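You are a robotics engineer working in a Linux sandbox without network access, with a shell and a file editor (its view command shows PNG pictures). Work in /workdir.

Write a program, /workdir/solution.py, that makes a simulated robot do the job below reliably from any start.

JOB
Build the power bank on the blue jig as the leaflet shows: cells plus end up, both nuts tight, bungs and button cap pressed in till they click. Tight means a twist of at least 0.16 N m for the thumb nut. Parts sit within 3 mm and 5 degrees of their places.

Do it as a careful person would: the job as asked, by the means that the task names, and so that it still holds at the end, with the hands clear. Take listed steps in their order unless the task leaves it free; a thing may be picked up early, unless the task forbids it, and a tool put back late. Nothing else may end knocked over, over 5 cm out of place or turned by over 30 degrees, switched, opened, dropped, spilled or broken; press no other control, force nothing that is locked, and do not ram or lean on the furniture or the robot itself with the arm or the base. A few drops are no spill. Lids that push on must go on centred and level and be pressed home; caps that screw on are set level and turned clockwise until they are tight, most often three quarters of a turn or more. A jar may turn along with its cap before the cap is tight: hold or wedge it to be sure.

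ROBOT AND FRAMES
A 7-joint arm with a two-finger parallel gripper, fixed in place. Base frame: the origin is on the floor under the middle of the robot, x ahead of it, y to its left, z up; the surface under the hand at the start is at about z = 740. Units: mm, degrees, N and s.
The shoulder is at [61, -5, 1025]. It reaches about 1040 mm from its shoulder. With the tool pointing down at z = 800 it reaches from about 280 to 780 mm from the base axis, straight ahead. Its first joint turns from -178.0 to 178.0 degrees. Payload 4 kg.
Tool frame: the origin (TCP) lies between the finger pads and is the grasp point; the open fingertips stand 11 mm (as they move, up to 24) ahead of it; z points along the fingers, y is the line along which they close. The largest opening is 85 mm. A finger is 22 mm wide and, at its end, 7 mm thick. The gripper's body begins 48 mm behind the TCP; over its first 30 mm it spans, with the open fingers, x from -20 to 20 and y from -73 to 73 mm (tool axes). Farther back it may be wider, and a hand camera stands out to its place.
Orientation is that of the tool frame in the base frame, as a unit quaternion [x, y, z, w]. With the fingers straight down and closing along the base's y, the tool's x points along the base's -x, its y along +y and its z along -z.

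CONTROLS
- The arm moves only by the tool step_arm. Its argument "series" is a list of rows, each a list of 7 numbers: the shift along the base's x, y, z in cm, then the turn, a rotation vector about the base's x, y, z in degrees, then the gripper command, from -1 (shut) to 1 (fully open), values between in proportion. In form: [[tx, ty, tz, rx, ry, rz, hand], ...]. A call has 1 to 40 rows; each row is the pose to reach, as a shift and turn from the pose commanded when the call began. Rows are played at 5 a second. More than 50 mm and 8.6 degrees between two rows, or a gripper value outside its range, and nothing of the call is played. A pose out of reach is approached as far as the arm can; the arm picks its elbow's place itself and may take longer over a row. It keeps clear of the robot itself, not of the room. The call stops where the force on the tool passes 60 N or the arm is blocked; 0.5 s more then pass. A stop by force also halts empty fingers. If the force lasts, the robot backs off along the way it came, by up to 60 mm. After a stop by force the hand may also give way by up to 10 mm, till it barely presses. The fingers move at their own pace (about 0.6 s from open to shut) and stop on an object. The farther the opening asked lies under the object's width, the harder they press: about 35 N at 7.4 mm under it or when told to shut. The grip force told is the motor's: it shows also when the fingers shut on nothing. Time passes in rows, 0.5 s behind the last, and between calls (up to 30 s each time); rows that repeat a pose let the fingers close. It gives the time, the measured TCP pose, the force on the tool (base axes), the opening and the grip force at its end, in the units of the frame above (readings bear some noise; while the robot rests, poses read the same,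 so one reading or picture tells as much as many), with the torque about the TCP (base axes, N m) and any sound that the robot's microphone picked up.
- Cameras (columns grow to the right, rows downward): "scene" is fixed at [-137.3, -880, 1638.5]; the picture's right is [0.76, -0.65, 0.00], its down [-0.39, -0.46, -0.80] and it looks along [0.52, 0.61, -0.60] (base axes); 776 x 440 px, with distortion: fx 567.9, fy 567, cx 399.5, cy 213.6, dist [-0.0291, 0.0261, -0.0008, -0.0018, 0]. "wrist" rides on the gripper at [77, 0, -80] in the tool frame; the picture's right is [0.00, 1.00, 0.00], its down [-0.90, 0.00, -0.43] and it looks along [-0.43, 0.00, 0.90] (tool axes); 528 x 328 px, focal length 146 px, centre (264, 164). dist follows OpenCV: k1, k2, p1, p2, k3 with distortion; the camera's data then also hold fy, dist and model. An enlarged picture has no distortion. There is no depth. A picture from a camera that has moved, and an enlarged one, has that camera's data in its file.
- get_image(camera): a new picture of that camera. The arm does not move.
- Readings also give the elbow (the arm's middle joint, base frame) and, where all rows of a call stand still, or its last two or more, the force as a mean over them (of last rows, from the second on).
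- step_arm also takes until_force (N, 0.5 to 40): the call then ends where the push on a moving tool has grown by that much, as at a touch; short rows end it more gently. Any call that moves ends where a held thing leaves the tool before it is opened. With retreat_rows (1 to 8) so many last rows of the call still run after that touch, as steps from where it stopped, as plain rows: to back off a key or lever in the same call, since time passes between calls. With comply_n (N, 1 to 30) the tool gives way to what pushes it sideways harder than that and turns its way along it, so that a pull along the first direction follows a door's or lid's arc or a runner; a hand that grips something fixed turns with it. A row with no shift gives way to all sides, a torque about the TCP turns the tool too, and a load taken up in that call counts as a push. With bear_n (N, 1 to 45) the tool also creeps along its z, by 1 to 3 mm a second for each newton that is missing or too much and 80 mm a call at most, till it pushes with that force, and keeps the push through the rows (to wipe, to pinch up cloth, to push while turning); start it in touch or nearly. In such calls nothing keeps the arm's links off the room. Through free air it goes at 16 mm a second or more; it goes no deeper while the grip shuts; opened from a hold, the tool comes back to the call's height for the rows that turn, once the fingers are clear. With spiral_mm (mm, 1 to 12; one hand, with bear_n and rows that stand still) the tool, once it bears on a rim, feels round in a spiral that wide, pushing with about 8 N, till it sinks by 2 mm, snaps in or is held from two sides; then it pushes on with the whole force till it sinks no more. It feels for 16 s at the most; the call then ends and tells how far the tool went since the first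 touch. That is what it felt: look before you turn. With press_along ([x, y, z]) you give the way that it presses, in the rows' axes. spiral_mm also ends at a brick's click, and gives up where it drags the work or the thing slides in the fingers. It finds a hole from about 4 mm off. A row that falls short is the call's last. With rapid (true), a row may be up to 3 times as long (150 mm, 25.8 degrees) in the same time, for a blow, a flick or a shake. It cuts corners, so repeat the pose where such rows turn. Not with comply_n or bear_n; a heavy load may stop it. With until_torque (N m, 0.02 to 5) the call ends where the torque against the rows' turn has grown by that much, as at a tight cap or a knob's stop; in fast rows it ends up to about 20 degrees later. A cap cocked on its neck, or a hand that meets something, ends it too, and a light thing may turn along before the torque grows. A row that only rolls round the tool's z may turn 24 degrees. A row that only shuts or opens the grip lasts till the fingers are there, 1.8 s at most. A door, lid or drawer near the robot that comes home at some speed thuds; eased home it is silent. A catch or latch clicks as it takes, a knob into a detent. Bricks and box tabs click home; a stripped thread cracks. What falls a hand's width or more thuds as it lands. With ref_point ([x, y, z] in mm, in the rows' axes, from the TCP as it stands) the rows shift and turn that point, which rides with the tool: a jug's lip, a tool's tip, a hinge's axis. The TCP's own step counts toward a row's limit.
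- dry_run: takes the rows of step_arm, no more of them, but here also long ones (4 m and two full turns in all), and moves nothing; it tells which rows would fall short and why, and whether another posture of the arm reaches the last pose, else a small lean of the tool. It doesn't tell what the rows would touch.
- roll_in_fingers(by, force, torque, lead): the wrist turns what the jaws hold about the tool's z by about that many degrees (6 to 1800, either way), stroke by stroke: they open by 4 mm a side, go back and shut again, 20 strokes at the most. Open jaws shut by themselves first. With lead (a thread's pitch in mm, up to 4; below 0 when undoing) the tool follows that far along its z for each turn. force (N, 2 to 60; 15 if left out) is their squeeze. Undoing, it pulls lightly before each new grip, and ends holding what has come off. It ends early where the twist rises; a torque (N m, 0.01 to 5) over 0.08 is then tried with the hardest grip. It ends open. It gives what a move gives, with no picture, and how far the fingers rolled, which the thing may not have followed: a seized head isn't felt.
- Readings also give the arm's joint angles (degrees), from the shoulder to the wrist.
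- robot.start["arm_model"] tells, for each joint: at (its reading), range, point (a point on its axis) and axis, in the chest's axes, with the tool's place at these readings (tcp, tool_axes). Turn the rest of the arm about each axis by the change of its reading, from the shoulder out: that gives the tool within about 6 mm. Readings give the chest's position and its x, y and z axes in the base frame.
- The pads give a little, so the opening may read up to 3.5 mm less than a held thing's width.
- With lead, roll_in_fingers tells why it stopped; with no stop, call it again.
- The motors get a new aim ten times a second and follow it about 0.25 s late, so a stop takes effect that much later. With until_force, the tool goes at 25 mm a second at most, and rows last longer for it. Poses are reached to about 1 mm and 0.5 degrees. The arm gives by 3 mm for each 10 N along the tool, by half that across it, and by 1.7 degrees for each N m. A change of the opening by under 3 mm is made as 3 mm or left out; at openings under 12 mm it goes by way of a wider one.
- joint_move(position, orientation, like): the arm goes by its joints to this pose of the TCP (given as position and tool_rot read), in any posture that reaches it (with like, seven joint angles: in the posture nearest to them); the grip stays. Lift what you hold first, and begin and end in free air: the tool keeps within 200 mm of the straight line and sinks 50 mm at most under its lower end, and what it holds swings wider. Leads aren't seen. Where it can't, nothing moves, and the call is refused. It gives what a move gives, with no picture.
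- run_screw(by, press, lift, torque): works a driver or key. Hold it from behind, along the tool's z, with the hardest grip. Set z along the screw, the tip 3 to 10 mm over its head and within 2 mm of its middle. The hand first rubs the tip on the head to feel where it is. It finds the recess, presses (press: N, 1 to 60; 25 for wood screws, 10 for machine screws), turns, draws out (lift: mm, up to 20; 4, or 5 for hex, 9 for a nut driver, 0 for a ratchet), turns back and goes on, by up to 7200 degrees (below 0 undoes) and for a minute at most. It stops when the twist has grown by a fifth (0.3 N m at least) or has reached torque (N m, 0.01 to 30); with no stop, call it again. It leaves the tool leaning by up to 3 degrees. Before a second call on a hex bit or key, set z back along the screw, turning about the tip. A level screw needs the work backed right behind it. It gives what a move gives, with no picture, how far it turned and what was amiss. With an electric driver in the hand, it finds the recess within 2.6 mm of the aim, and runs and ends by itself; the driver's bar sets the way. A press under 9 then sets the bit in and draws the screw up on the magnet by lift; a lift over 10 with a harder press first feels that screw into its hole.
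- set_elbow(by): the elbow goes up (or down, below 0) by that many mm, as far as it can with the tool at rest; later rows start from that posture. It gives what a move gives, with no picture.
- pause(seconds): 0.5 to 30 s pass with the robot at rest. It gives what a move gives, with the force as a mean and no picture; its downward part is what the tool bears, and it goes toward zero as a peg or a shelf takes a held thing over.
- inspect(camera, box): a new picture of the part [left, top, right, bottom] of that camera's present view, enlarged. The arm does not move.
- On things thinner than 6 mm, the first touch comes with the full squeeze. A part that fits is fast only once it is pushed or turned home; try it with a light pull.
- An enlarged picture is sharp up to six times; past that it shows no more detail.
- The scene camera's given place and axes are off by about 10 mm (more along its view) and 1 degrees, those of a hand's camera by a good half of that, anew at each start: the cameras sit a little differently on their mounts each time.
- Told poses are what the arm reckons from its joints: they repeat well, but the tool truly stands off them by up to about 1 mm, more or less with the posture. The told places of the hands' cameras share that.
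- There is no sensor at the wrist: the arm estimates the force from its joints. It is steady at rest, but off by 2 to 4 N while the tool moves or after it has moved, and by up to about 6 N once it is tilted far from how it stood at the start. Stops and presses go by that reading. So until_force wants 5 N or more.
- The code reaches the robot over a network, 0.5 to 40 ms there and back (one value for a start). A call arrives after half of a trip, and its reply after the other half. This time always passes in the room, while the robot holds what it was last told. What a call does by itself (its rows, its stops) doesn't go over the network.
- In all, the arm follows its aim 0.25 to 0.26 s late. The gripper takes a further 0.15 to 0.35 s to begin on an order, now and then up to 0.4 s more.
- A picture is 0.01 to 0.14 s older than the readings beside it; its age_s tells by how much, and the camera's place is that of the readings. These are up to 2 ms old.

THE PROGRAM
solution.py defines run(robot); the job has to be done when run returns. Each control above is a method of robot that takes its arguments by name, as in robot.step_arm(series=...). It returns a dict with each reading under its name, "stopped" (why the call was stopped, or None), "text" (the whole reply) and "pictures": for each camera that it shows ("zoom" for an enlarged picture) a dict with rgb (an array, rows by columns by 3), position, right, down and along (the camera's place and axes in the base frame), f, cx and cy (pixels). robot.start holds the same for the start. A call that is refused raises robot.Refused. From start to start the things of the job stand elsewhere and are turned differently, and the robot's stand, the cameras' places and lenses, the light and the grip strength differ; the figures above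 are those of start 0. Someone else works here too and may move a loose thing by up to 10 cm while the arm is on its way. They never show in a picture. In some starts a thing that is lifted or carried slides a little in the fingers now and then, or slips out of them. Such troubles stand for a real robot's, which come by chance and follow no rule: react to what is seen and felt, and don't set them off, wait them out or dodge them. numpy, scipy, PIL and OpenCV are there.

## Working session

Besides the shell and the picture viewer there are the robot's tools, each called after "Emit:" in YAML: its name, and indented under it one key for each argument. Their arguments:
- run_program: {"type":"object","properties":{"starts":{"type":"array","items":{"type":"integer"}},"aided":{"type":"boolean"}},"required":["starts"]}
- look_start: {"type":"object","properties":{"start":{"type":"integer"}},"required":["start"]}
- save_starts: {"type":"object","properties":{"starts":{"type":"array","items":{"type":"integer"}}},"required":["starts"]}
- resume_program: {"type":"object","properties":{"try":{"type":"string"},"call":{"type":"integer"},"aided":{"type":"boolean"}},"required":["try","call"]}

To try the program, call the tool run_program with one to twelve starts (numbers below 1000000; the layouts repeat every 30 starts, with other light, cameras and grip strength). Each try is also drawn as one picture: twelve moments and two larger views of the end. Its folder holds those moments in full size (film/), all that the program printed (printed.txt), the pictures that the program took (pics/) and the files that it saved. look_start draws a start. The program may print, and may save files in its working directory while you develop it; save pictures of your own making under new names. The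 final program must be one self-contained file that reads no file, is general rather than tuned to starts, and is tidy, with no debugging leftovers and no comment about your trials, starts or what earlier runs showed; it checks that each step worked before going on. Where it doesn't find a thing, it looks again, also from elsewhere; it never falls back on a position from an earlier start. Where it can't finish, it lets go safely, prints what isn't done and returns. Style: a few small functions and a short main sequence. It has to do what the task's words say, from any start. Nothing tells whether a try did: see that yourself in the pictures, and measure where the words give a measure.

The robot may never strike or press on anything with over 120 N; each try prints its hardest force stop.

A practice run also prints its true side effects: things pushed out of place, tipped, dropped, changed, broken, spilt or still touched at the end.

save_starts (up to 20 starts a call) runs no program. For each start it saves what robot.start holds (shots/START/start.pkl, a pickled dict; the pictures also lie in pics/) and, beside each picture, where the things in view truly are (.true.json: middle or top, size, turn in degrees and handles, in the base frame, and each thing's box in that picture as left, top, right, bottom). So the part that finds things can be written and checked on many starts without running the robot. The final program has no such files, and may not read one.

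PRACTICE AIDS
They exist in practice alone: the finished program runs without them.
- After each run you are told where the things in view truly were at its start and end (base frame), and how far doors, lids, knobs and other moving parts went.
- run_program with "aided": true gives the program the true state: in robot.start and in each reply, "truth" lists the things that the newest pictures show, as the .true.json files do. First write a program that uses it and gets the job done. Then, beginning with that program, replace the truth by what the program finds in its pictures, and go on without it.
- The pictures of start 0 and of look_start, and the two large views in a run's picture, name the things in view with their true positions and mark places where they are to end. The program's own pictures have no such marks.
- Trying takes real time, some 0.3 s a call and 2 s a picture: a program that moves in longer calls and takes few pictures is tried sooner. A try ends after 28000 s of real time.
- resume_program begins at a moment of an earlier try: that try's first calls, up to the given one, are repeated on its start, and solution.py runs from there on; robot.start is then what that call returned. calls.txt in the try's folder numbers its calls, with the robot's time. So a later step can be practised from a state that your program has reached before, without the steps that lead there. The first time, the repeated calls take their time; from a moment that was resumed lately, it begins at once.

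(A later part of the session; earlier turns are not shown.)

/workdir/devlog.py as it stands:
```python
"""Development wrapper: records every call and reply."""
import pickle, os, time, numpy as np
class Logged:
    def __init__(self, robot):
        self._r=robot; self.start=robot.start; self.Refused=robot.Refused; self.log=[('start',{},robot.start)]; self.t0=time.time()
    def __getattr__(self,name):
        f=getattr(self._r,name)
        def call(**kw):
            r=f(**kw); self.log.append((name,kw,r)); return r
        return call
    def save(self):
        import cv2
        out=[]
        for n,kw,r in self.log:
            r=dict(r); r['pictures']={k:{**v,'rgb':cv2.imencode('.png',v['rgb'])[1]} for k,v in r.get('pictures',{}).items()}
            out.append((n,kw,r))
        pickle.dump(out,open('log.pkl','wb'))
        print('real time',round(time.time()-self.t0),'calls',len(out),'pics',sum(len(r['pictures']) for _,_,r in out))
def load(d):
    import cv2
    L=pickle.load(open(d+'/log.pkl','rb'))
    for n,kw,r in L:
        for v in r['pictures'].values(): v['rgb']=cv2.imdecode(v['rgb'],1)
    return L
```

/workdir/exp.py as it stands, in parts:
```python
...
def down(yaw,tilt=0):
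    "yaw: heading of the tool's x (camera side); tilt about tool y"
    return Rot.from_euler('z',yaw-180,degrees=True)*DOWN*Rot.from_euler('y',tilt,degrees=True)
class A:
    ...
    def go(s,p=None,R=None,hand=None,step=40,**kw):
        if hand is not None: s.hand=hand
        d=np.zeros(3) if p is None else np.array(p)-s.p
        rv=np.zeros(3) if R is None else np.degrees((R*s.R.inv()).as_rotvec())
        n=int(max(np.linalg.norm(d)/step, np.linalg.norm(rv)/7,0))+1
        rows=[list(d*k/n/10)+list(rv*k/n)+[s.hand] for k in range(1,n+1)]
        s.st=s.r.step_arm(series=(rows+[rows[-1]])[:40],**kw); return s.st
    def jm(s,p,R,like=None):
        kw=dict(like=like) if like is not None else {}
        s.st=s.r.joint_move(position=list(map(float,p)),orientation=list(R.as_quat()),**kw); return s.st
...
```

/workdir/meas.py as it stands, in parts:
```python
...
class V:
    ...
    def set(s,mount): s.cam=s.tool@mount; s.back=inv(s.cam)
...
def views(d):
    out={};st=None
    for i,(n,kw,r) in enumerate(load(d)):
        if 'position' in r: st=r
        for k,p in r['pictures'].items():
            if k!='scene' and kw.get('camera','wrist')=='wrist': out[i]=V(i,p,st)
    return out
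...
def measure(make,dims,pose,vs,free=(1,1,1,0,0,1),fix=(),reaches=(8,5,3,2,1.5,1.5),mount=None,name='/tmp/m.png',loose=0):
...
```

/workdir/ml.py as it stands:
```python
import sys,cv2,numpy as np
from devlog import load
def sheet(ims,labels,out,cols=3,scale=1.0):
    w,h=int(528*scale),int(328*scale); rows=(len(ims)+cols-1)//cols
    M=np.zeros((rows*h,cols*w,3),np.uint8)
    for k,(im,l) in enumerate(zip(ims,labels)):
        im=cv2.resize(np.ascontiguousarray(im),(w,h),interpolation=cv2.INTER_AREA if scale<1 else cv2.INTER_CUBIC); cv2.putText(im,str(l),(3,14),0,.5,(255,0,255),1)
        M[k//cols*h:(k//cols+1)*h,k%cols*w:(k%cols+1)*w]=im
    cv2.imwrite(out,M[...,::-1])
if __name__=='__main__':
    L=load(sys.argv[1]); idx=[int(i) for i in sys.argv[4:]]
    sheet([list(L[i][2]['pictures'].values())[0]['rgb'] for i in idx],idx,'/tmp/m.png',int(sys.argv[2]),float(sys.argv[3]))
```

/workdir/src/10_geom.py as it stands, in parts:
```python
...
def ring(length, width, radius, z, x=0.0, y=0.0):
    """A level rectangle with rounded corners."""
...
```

```bash
cd /workdir; cat > m5.py <<'E'
from meas import *
import meas,pickle,json
W5=views('runs/005_start0')
mount=pickle.load(open('/tmp/mount0.pkl','rb')); out=[]
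for i,v in W5.items():
    if i<27: continue
    v.tool=np.eye(4); v.set(mount); o=v.opening
    tip=10.5+np.sqrt(57.15**2-(o/2-4.9)**2)-43.04
    def fing(tip,gap,T,Wd,r):
        B=[]
        for s in (-1,1):
            prof=ring(Wd,37,r,0)[:,:2]+[0,tip-18.5]
            B.append(np.array([(x,s*y,z) for x,z in prof for y in (gap/2,gap/2+T)]))
        return B,[]
    def outl(shape,pose,v,gap=4,f=outline):
        a,b,t,p,n=f(shape,pose,v,gap); P=np.vstack(shape[0]); q=P[a]*(1-t[:,None])+P[b]*t[:,None]
        ok=(q[:,2]>tip-4)|((abs(q[:,1])<o/2+2)&(q[:,2]>tip-25))
        return [x[ok] for x in (a,b,t,p,n)]
    meas.outline=outl; print(i,o,round(tip,1),end=' ')
    d,p,_,ims=measure(fing,dict(tip=tip,gap=o,T=7,Wd=22,r=2),np.eye(4),[v],free=(0,1,0,0,0,0),fix=('Wd',),reaches=(10,8,5,3,2,1.5)); out+=ims
sheet(out,range(len(out)),'/tmp/m.png')
E
rm -f /tmp/m.png; python3 m5.py
```

```text
27 85.2 10.4 {'tip': 11.43, 'gap': 85.75, 'T': 6.57, 'Wd': 22.0, 'r': 4.34} at [0.   0.51 0.  ] yaw 0.0 tilt 0.0 mad 0.22
30 64.0 17.8 {'tip': 18.53, 'gap': 64.62, 'T': 6.61, 'Wd': 22.0, 'r': 4.72} at [0.   0.46 0.  ] yaw 0.0 tilt 0.0 mad 0.24
33 42.0 22.3 {'tip': 22.76, 'gap': 42.47, 'T': 6.66, 'Wd': 22.0, 'r': 4.59} at [0.   0.43 0.  ] yaw 0.0 tilt 0.0 mad 0.27
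36 21.2 24.3 {'tip': 24.48, 'gap': 21.36, 'T': 6.61, 'Wd': 22.0, 'r': 4.34} at [0.   0.42 0.  ] yaw 0.0 tilt 0.0 mad 0.23
39 10.0 24.6 {'tip': 24.32, 'gap': 10.33, 'T': 6.56, 'Wd': 22.0, 'r': 3.77} at [0.   0.43 0.  ] yaw 0.0 tilt 0.0 mad 0.14
42 0.0 24.4 {'tip': 22.24, 'gap': 0.04, 'T': 6.58, 'Wd': 22.0, 'r': 1.35} at [ 0.   -0.62  0.  ] yaw 0.0 tilt 0.0 mad 0.05
```

View /tmp/m.png

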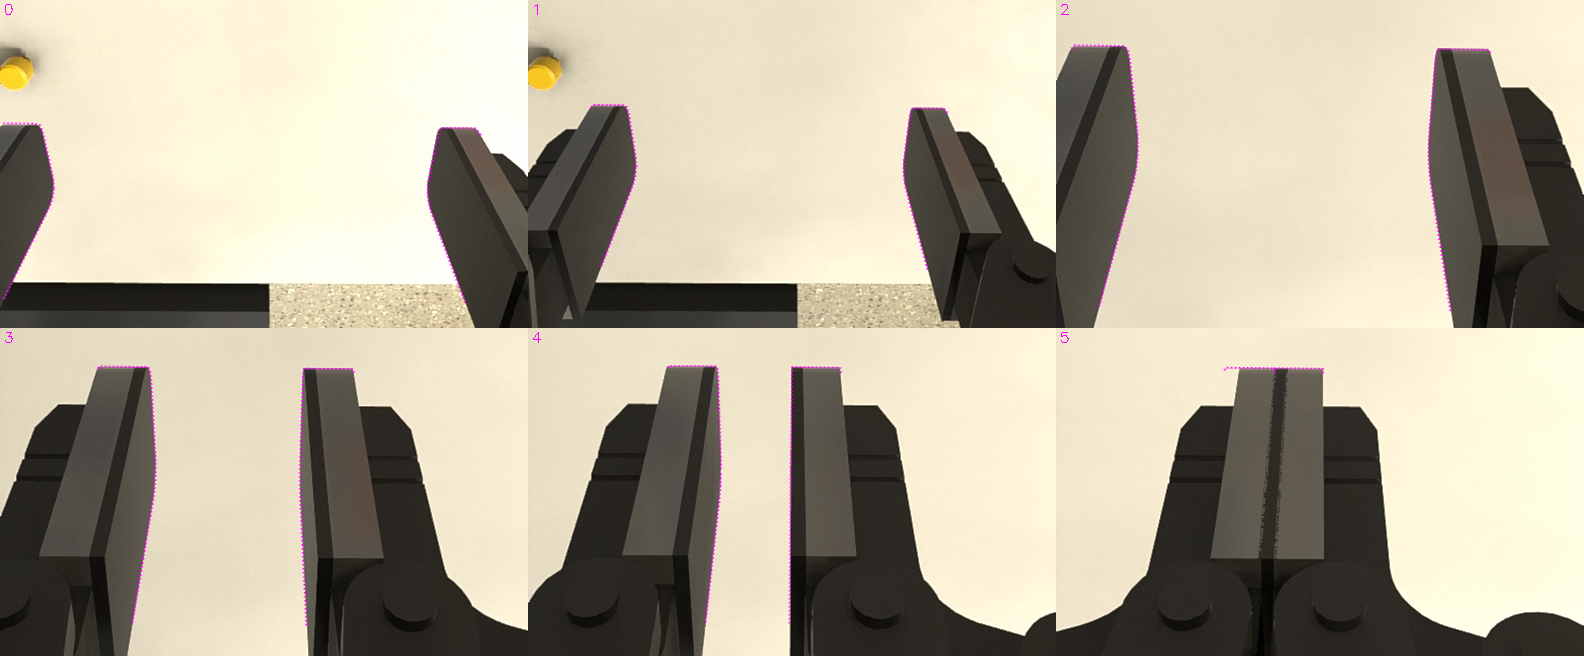

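```bash
cd /workdir; cat > solution.py <<'E'
import sys,os,time
sys.path.insert(0,'/workdir')
import numpy as np
from devlog import Logged
from exp import *
def run(robot):
    r=Logged(robot); a=A(r)
    try:
        a.jm([550,0,950],down(0),[0,20,0,90,0,70,0])
        S=robot.start['pictures']['scene']; P=np.array([400,-350,1000.])
        v=P+[0,0,60]-S['position']; v/=np.linalg.norm(v)
        z=np.array([0,0,-1.]); z-=z@v*v; z/=np.linalg.norm(z)
        for k,(h,w) in enumerate(((-.3,170),(-.3,170),(1,170))):
            y=-v if k==0 else np.cross(z,-v)
            R=Rot.from_matrix(np.array([np.cross(y,z),y,z]).T)
            a.go(P,R,hand=h); a.go()
            q=np.array([S['right'],S['down'],S['along']])@(P-65*z-S['position']); u=q[:2]/q[2]*S['f']+[S['cx'],S['cy']]
            r.inspect(camera='scene',box=[u[0]-125,u[1]-70,u[0]+125,u[1]+70]); print(len(r.log)-1,a.st['opening'])
    finally: r.save()
E
```

```text
(no output)
```

Emit:
run_program:
  starts: [0]

```text
start 0: the program ran to its end; ended at 19 s after 10 calls; force stops 0; side effects: none; picture: runs/009_start0/film.png
truly, at the start (base frame, mm): cell cradle middle [664.0, 197.0, 800.0], turned 82.0 degrees; round cell middle [382.0, 340.0, 772.0], turned -86.0 degrees; round cell middle [500.0, 301.0, 780.0], turned -44.0 degrees; round cell middle [415.0, 104.0, 772.0], turned -63.0 degrees; round cell middle [707.0, 442.0, 772.0], turned 127.0 degrees; round cell middle [611.0, 250.0, 772.0], turned 109.0 degrees; round cell middle [648.0, 33.0, 772.0], turned 83.0 degrees; brass pillar middle [681.0, 88.0, 763.0], turned -151.0 degrees; nylon spacer middle [453.0, -226.0, 744.0], turned 102.0 degrees; brass pillar middle [550.0, 344.0, 771.0], turned 15.0 degrees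; nylon spacer middle [473.0, -243.0, 746.0], turned -87.0 degrees; contact bar middle [523.0, -220.0, 760.0], turned -90.0 degrees; booster board middle [588.0, -220.0, 762.0], turned -90.0 degrees; case sleeve middle [755.0, 313.0, 785.0], turned -90.0 degrees; port lid middle [653.0, -220.0, 760.0], turned -90.0 degrees; thumb nut middle [750.0, -232.0, 746.0], turned 7.0 degrees
truly, at the end (base frame, mm): cell cradle middle [664.0, 197.0, 800.0], turned 82.0 degrees; round cell middle [382.0, 340.0, 772.0], turned -86.0 degrees; round cell middle [500.0, 301.0, 780.0], turned -44.0 degrees; round cell middle [415.0, 104.0, 772.0], turned -63.0 degrees; round cell middle [707.0, 442.0, 772.0], turned 127.0 degrees; round cell middle [611.0, 250.0, 772.0], turned 109.0 degrees; round cell middle [648.0, 33.0, 772.0], turned 83.0 degrees; brass pillar middle [681.0, 88.0, 763.0], turned -151.0 degrees; nylon spacer middle [453.0, -226.0, 744.0], turned 102.0 degrees; brass pillar middle [550.0, 344.0, 771.0], turned 15.0 degrees; nylon spacer middle [473.0, -243.0, 746.0], turned -87.0 degrees; contact bar middle [523.0, -220.0, 760.0], turned -90.0 degrees; booster board middle [588.0, -220.0, 762.0], turned -90.0 degrees; case sleeve middle [755.0, 313.0, 785.0], turned -90.0 degrees; port lid middle [653.0, -220.0, 760.0], turned -90.0 degrees; thumb nut middle [750.0, -232.0, 746.0], turned 7.0 degrees
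4 29.6
7 29.6
10 85.2
real time 15 calls 11 pics 5
```

```bash
cd /workdir; ls; ls runs src; cat src/10_geom.py; cat devlog.py; cat exp.py; cat ml.py; cat tr.py
```

```text
__pycache__
cal0.py
cal1.py
devlog.py
exp.py
m1.py
m2.py
m3.py
m4.py
m5.py
meas.py
ml.py
mont.py
pics
runs
shots
solution.py
src
start0
tr.py
runs:
002_start0
003_start0
004_start0
005_start0
006_start0
008_start0
009_start0

src:
10_geom.py
# ---------------------------------------------------------------- geometry

UP = np.array([0.0, 0.0, 1.0])
ALL = slice(None)


def frame(place=(0, 0, 0), turn=(0, 0, 0)):
    """A 4 x 4 pose from a place and a rotation vector in degrees."""
    pose = np.eye(4)
    pose[:3, :3] = Rotation.from_rotvec(turn, degrees=True).as_matrix()
    pose[:3, 3] = place
    return pose


def carry(pose, points):
    return np.asarray(points, float) @ pose[:3, :3].T + pose[:3, 3]


def nudged(pose, shift=(0, 0, 0), turn=(0, 0, 0)):
    """The pose shifted, and turned about its own origin, both in the base's axes."""
    out = frame(pose[:3, 3] + shift, turn)
    out[:3, :3] = out[:3, :3] @ pose[:3, :3]
    return out


def turn_between(start, end):
    return Rotation.from_matrix(end[:3, :3] @ start[:3, :3].T).as_rotvec(degrees=True)


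def heading(vector):
    return np.degrees(np.arctan2(vector[1], vector[0]))


def angle(a, b):
    return np.degrees(np.arccos(np.clip(a @ b / norm(a) / norm(b), -1, 1)))


def ring(length, width, radius, z, x=0.0, y=0.0):
    """A level rectangle with rounded corners."""
    points = [(x + sx * (length / 2 - radius) + radius * np.cos(a),
               y + sy * (width / 2 - radius) + radius * np.sin(a), z)
              for k, (sx, sy) in enumerate(((1, 1), (-1, 1), (-1, -1), (1, -1)))
              for a in np.linspace(k, k + 1, 4) * np.pi / 2]
    return np.array(points)


def circle(diameter, z, x=0.0, y=0.0):
    a = np.linspace(0, 2 * np.pi, 32, endpoint=False)
    return np.c_[x + diameter / 2 * np.cos(a), y + diameter / 2 * np.sin(a), np.full(32, z)]


def block(length, width, radius, low, high, x=0.0, y=0.0, bevel=0.0):
    """The corners of a convex body with a rounded footprint and bevelled rims."""
    inner = (length - 2 * bevel, width - 2 * bevel, max(radius - bevel, 0))
    return np.vstack([ring(*inner, low, x, y), ring(length, width, radius, low + bevel, x, y),
                      ring(length, width, radius, high - bevel, x, y), ring(*inner, high, x, y)])


def drum(diameter, low, high, x=0.0, y=0.0, bevel=0.0):
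    return np.vstack([circle(diameter - 2 * bevel, low, x, y), circle(diameter, low + bevel, x, y),
                      circle(diameter, high - bevel, x, y), circle(diameter - 2 * bevel, high, x, y)])
"""Development wrapper: records every call and reply."""
import pickle, os, time, numpy as np
class Logged:
    def __init__(self, robot):
        self._r=robot; self.start=robot.start; self.Refused=robot.Refused; self.log=[('start',{},robot.start)]; self.t0=time.time()
    def __getattr__(self,name):
        f=getattr(self._r,name)
        def call(**kw):
            r=f(**kw); self.log.append((name,kw,r)); return r
        return call
    def save(self):
        import cv2
        out=[]
        for n,kw,r in self.log:
            r=dict(r); r['pictures']={k:{**v,'rgb':cv2.imencode('.png',v['rgb'])[1]} for k,v in r.get('pictures',{}).items()}
            out.append((n,kw,r))
        pickle.dump(out,open('log.pkl','wb'))
        print('real time',round(time.time()-self.t0),'calls',len(out),'pics',sum(len(r['pictures']) for _,_,r in out))
def load(d):
    import cv2
    L=pickle.load(open(d+'/log.pkl','rb'))
    for n,kw,r in L:
        for v in r['pictures'].values(): v['rgb']=cv2.imdecode(v['rgb'],1)
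    return L
import numpy as np
from scipy.spatial.transform import Rotation as Rot
DOWN=Rot.from_quat([0,1,0,0])
def down(yaw,tilt=0):
    "yaw: heading of the tool's x (camera side); tilt about tool y"
    return Rot.from_euler('z',yaw-180,degrees=True)*DOWN*Rot.from_euler('y',tilt,degrees=True)
class A:
    def __init__(s,robot): s.r=robot; s.st=robot.start; s.hand=1
    @property
    def p(s): return np.array(s.st['position'])
    @property
    def R(s): return Rot.from_quat(s.st['tool_rot'])
    def go(s,p=None,R=None,hand=None,step=40,**kw):
        if hand is not None: s.hand=hand
        d=np.zeros(3) if p is None else np.array(p)-s.p
        rv=np.zeros(3) if R is None else np.degrees((R*s.R.inv()).as_rotvec())
        n=int(max(np.linalg.norm(d)/step, np.linalg.norm(rv)/7,0))+1
        rows=[list(d*k/n/10)+list(rv*k/n)+[s.hand] for k in range(1,n+1)]
        s.st=s.r.step_arm(series=(rows+[rows[-1]])[:40],**kw); return s.st
    def jm(s,p,R,like=None):
        kw=dict(like=like) if like is not None else {}
        s.st=s.r.joint_move(position=list(map(float,p)),orientation=list(R.as_quat()),**kw); return s.st
    def zoom(s,P,w=88):
        R=s.R; c=s.p+R.apply([77,0,-80]); d=R.inv().apply(np.array(P)-c)
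        z=d@[-.4309,0,.9024]; u=264+145.6*d[1]/z; v=164+145.6*(d@[-.9024,0,-.4309])/z
        h=w*328/528
        u=np.clip(u,w/2,528-w/2); v=np.clip(v,h/2,328-h/2)
        return s.r.inspect(camera='wrist',box=[u-w/2,v-h/2,u+w/2,v+h/2])
import sys,cv2,numpy as np
from devlog import load
def sheet(ims,labels,out,cols=3,scale=1.0):
    w,h=int(528*scale),int(328*scale); rows=(len(ims)+cols-1)//cols
    M=np.zeros((rows*h,cols*w,3),np.uint8)
    for k,(im,l) in enumerate(zip(ims,labels)):
        im=cv2.resize(np.ascontiguousarray(im),(w,h),interpolation=cv2.INTER_AREA if scale<1 else cv2.INTER_CUBIC); cv2.putText(im,str(l),(3,14),0,.5,(255,0,255),1)
        M[k//cols*h:(k//cols+1)*h,k%cols*w:(k%cols+1)*w]=im
    cv2.imwrite(out,M[...,::-1])
if __name__=='__main__':
    L=load(sys.argv[1]); idx=[int(i) for i in sys.argv[4:]]
    sheet([list(L[i][2]['pictures'].values())[0]['rgb'] for i in idx],idx,'/tmp/m.png',int(sys.argv[2]),float(sys.argv[3]))
import json,numpy as np
def truth(s):
    seen={}
    for c in ['scene','wrist']:
        for th in json.load(open(f'shots/{s}/pics/000_{c}.true.json'))['things']: seen[(th['name'],tuple(th['centre']))]=th
    return [seen[k] for k in sorted(seen)]
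if __name__=='__main__':
  for s in range(20):
    o=[]
    for t in truth(s):
        x,y,z=t['centre']; r=np.hypot(x-61,y); az=np.degrees(np.arctan2(y,x-61))
        if r>715 or t['tilt'] or t['name']=='booster board' or r<330:
            o.append(f"{t['name'].split()[1]}({x:.0f},{y:.0f}) r{r:.0f}"+(f" rel{(t['yaw']-az+90)%180-90:.0f}" if t['size'][0]>100 else '')+(f" TILT{t['tilt']}" if t['tilt'] else ''))
    print(s,'; '.join(o))
```

```bash
cd /workdir; cat meas.py; cat solution.py; ls shots/0 shots/0/pics runs/009_start0 runs/009_start0/pics
```

```text
"""Offline: measure the parts' dimensions from logged views."""
import cv2,numpy as np
from numpy.linalg import norm,inv
from scipy.spatial.transform import Rotation
from scipy.optimize import least_squares
from devlog import load
from ml import sheet
exec(open('/workdir/src/10_geom.py').read())
NOM=np.eye(4); NOM[:3,:3]=np.array([[0,1,0],[-.90286,0,-.42993],[-.42993,0,.90286]]).T; NOM[:3,3]=77,0,-80
class V:
    def __init__(s,i,pic,st):
        s.i=i; s.rgb=pic['rgb']; s.f=pic['f']; s.c=np.array([pic['cx'],pic['cy']]); s.opening=st['opening']
        s.tool=np.eye(4); s.tool[:3,3]=st['position']
        s.tool[:3,:3]=Rotation.from_matrix(np.array([pic['right'],pic['down'],pic['along']]).T@NOM[:3,:3].T).as_matrix()
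        s.smooth=cv2.GaussianBlur(s.rgb.astype(np.float32),(0,0),.8); s.set(NOM); s.k=1
    def set(s,mount): s.cam=s.tool@mount; s.back=inv(s.cam)
    def project(s,P):
        q=carry(s.back,P); return q[...,:2]/q[...,2:]*s.f*s.k+s.c
def views(d):
    out={};st=None
    for i,(n,kw,r) in enumerate(load(d)):
        if 'position' in r: st=r
        for k,p in r['pictures'].items():
            if k!='scene' and kw.get('camera','wrist')=='wrist': out[i]=V(i,p,st)
    return out
def outline(shape,pose,v,gap=4):
    """returns (loop id, i0, i1, t), px, normals"""
    bodies,marks=shape; allp=np.vstack(bodies+marks); offs=np.cumsum([0]+[len(b) for b in bodies+marks])
    px=v.project(carry(pose,allp)); loops=[]
    for k in range(len(offs)-1):
        idx=np.arange(offs[k],offs[k+1])
        loops.append(idx[cv2.convexHull(px[idx].astype(np.float32),returnPoints=False)[:,0]])
    out=[]
    for k,l in enumerate(loops):
        a,b=l,np.roll(l,-1); d=px[b]-px[a]; ln=norm(d,axis=1); cum=np.r_[0,np.cumsum(ln)]
        s=np.arange(gap/2,cum[-1],gap); j=np.searchsorted(cum,s)-1; t=(s-cum[j])/ln[j]
        p=px[a[j]]+t[:,None]*d[j]; n=np.c_[d[j,1],-d[j,0]]/ln[j,None]
        ok=(p>4).all(1)&(p<[524,324]).all(1)
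        if k<len(bodies):
            for m in range(len(bodies)):
                if m!=k:
                    h=px[loops[m]]; e=np.roll(h,-1,0)-h; nn=np.c_[e[:,1],-e[:,0]]/(norm(e,axis=1)[:,None]+1e-9)
                    ok&=((p[:,None]-h)*nn).sum(2).max(1)>-.5
        out.append((a[j][ok],b[j][ok],t[ok],p[ok],n[ok]))
    return [np.concatenate(o) for o in zip(*out)]
WHITE=np.array([1,.96,.85]); HUE=None
def hs(im):
    c=im/WHITE; a=c[...,0]-(c[...,1]+c[...,2])/2; b=.866*(c[...,1]-c[...,2])
    return np.degrees(np.arctan2(b,a))%360,np.hypot(a,b)/(c.max(-1)+15)
def tone(im,hue):
    h,s=hs(im); return np.clip(s/.35,0,1)*np.clip(2-abs((h-hue+180)%360-180)/20,0,1)
def match(v,p,n,reach,sil):
    s=np.arange(-2*reach-1,2*reach+1.1,.5); q=(p[:,None]+s[:,None]*n[:,None]).astype(np.float32)-.5*PIX
    im=cv2.remap(v.smooth,q[...,0],q[...,1],cv2.INTER_LINEAR,borderMode=cv2.BORDER_REPLICATE)
    g=norm(im[:,2:]-im[:,:-2],axis=2); s=s[1:-1]
    gate=1
    if HUE is not None:
        m=tone(im,HUE); m=np.pad(m,((0,0),(3,3)),mode='edge'); gate=np.where(sil[:,None],np.clip(m[:,:-8]-m[:,8:],.02,1),1)
    j=np.argmax((g*gate*np.exp(-.5*(s/reach)**2))[:,1:-1],1)+1; r=np.arange(len(j))
    for _ in range(2):
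        j=np.clip(j+(g[r,j+1]>g[r,j])-((g[r,j-1]>g[r,j])&(g[r,j+1]<=g[r,j])),1,len(s)-2)
    a,b,c=g[r,j-1],g[r,j],g[r,j+1]; off=s[j]+.5*np.clip(.5*(a-c)/np.minimum(a-2*b+c,-1e-6),-1,1)
    return p+off[:,None]*n, b/(b+8)
PIX=1
def measure(make,dims,pose,vs,free=(1,1,1,0,0,1),fix=(),reaches=(8,5,3,2,1.5,1.5),mount=None,name='/tmp/m.png',loose=0):
    keys=[k for k in dims if k not in fix]; dims=dict(dims); free=np.array(free,float); e=np.zeros((len(vs),2))
    for it,reach in enumerate(reaches):
        M=[]
        for v in vs:
            sh=make(**dims); a,b,t,p,n=outline(sh,pose,v); q,w=match(v,p+e[len(M)]*loose,n,reach,a<sum(map(len,sh[0]))); M.append((a,b,t[:,None],q,n,w))
        def res(x):
            d={**dims,**dict(zip(keys,x[12:12+len(keys)]))}; sh=make(**d); P=np.vstack(sh[0]+sh[1]); T=nudged(pose,x[:3]*free[:3],x[3:6]*free[3:])
            P=carry(T,P); o=[]; ee=x[12+len(keys):].reshape(-1,2)
            for v,(a,b,t,q,n,w),e1 in zip(vs,M,ee):
                if mount is not None: v.set(mount@frame(x[6:9],x[9:12]))
                px=v.project(P)+e1*loose; o.append(((px[a]*(1-t)+px[b]*t-q)*n).sum(1)*w)
            return np.concatenate(o+[x[:12]*.01,(x[12:12+len(keys)]-[dims[k] for k in keys])*(.3 if it>1 else 30),ee.ravel()*.5])
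        s=least_squares(res,np.r_[np.zeros(12),[dims[k] for k in keys],e.ravel()],loss='cauchy',f_scale=reach/3); x=s.x; r=res(x)
        pose=nudged(pose,x[:3]*free[:3],x[3:6]*free[3:]); dims.update(zip(keys,x[12:12+len(keys)])); e=x[12+len(keys):].reshape(-1,2)
        if mount is not None: mount=mount@frame(x[6:9],x[9:12])
    print({k:round(float(v),2) for k,v in dims.items()},'at',pose[:3,3].round(2),'yaw',round(heading(pose[:3,0]),2),'tilt',round(angle(pose[:3,2],UP),2),'mad',np.median(abs(r)).round(2))
    if loose: print('   view shifts',(e*loose).round(1).tolist())
    ims=[]
    for v,e1 in zip(vs,e):
        im=v.rgb.copy()
        for p in outline(make(**dims),pose,v)[3]+e1*loose: cv2.circle(im,tuple(((p-.5*PIX)*16).astype(int)),6,(255,0,255),-1,cv2.LINE_AA,4)
        ims.append(im)
    return dims,pose,mount,ims
import sys,os,time
sys.path.insert(0,'/workdir')
import numpy as np
from devlog import Logged
from exp import *
def run(robot):
    r=Logged(robot); a=A(r)
    try:
        a.jm([550,0,950],down(0),[0,20,0,90,0,70,0])
        S=robot.start['pictures']['scene']; P=np.array([400,-350,1000.])
        v=P+[0,0,60]-S['position']; v/=np.linalg.norm(v)
        z=np.array([0,0,-1.]); z-=z@v*v; z/=np.linalg.norm(z)
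        for k,(h,w) in enumerate(((-.3,170),(-.3,170),(1,170))):
            y=-v if k==0 else np.cross(z,-v)
            R=Rot.from_matrix(np.array([np.cross(y,z),y,z]).T)
            a.go(P,R,hand=h); a.go()
            q=np.array([S['right'],S['down'],S['along']])@(P-65*z-S['position']); u=q[:2]/q[2]*S['f']+[S['cx'],S['cy']]
            r.inspect(camera='scene',box=[u[0]-125,u[1]-70,u[0]+125,u[1]+70]); print(len(r.log)-1,a.st['opening'])
    finally: r.save()
runs/009_start0:
calls.txt
film
film.png
log.pkl
pics
printed.txt
solution.py

runs/009_start0/pics:
000_scene.json
000_scene.png
000_wrist.json
000_wrist.png
005_zoom.json
005_zoom.png
009_zoom.json
009_zoom.png
012_zoom.json
012_zoom.png

shots/0:
pics
start.pkl

shots/0/pics:
000_scene.json
000_scene.png
000_scene.true.json
000_wrist.json
000_wrist.png
000_wrist.true.json
```

```bash
cd /workdir; rm -f /tmp/m.png; python ml.py runs/009_start0 2 1.6 4 7 10; python - <<'E'
from devlog import load
L=load('runs/009_start0')
for i,(n,kw,r) in enumerate(L):
    print(i,n,{k:(v if k!='series' else len(v)) for k,v in kw.items()},list(r.keys()))
print(L[2][2]['text'])
print(L[0][2]['text'][:1500])
E
```

```text
0 start {} ['stopped', 'text', 'time_s', 'position', 'tool_rot', 'wrist_force', 'wrist_torque', 'opening', 'grip_force', 'joint angles', 'elbow', 'chest position', 'chest axes', 'pictures', 'arm_model']
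1 joint_move {'position': [550.0, 0.0, 950.0], 'orientation': [np.float64(1.0), np.float64(6.123233995736766e-17), np.float64(0.0), np.float64(0.0)], 'like': [0, 20, 0, 90, 0, 70, 0]} ['stopped', 'text', 'time_s', 'position', 'tool_rot', 'wrist_force', 'wrist_torque', 'opening', 'grip_force', 'joint angles', 'elbow', 'chest position', 'chest axes', 'pictures']
2 step_arm {'series': 11} ['stopped', 'text', 'time_s', 'position', 'tool_rot', 'wrist_force', 'wrist_torque', 'opening', 'grip_force', 'joint angles', 'elbow', "joints allow a turn about the tool's z of", 'chest position', 'chest axes', 'pictures']
3 step_arm {'series': 2} ['stopped', 'text', 'time_s', 'position', 'tool_rot', 'wrist_force', 'mean force', 'wrist_torque', 'opening', 'grip_force', 'joint angles', 'elbow', "joints allow a turn about the tool's z of", 'chest position', 'chest axes', 'pictures']
4 inspect {'camera': 'scene', 'box': [np.float64(312.905031849963), np.float64(137.89152204432565), np.float64(562.905031849963), np.float64(277.89152204432565)]} ['stopped', 'text', '3.09 times; it has an f, cx and cy of its own', 'pictures']
5 step_arm {'series': 14} ['stopped', 'text', 'time_s', 'position', 'tool_rot', 'wrist_force', 'wrist_torque', 'opening', 'grip_force', 'joint angles', 'elbow', "joints allow a turn about the tool's z of", 'chest position', 'chest axes', 'pictures']
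6 step_arm {'series': 2} ['stopped', 'text', 'time_s', 'position', 'tool_rot', 'wrist_force', 'mean force', 'wrist_torque', 'opening', 'grip_force', 'joint angles', 'elbow', "joints allow a turn about the tool's z of", 'chest position', 'chest axes', 'pictures']
7 inspect {'camera': 'scene', 'box': [np.float64(312.905031849963), np.float64(137.89152204432565), np.float64(562.905031849963), np.float64(277.89152204432565)]} ['stopped', 'text', '3.09 times; it has an f, cx and cy of its own', 'pictures']
8 step_arm {'series': 2} ['stopped', 'text', 'time_s', 'position', 'tool_rot', 'wrist_force', 'wrist_torque', 'opening', 'grip_force', 'joint angles', 'elbow', "joints allow a turn about the tool's z of", 'chest position', 'chest axes', 'pictures']
9 step_arm {'series': 2} ['stopped', 'text', 'time_s', 'position', 'tool_rot', 'wrist_force', 'mean force', 'wrist_torque', 'opening', 'grip_force', 'joint angles', 'elbow', "joints allow a turn about the tool's z of", 'chest position', 'chest axes', 'pictures']
10 inspect {'camera': 'scene', 'box': [np.float64(312.905031849963), np.float64(137.89152204432565), np.float64(562.905031849963), np.float64(277.89152204432565)]} ['stopped', 'text', '3.09 times; it has an f, cx and cy of its own', 'pictures']
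time_s: 10.9
position: [400.2, -350.1, 999.7]
tool_rot: [0.875, -0.363, -0.126, 0.294]
wrist_force: [-0.5, 0.1, -0.5]
wrist_torque: [0.09, 0.01, 0.2]
opening: 29.6
grip_force: 0.1
joint angles: [-6.5, 36.1, 31.7, 80.8, 19.0, 76.2, -16.7]
elbow: [307.9, -34.8, 1363.0]
joints allow a turn about the tool's z of: [220.0, -210.0]
chest position: [-0.1, -0.1, 1024.6]
chest axes: [[1.0, 0.0, 0.0], [0.0, 1.0, 0.0], [0.0, 0.0, 1.0]]
time_s: 0.0
position: [505.7, -163.1, 1011.6]
tool_rot: [0.0, 1.0, 0.0, 0.0]
wrist_force: [0.0, 0.0, 0.0]
wrist_torque: [0.0, 0.0, 0.0]
opening: 85.2
grip_force: 0.1
joint angles: [7.2, 27.8, 43.6, 83.1, -19.3, 76.8, -142.6]
elbow: [258.9, 18.0, 1395.0]
chest position: [-0.1, -0.1, 1024.6]
chest axes: [[1.0, -0.0002, 0.0], [0.0002, 1.0, 0.0], [0.0, 0.0, 1.0]]
```

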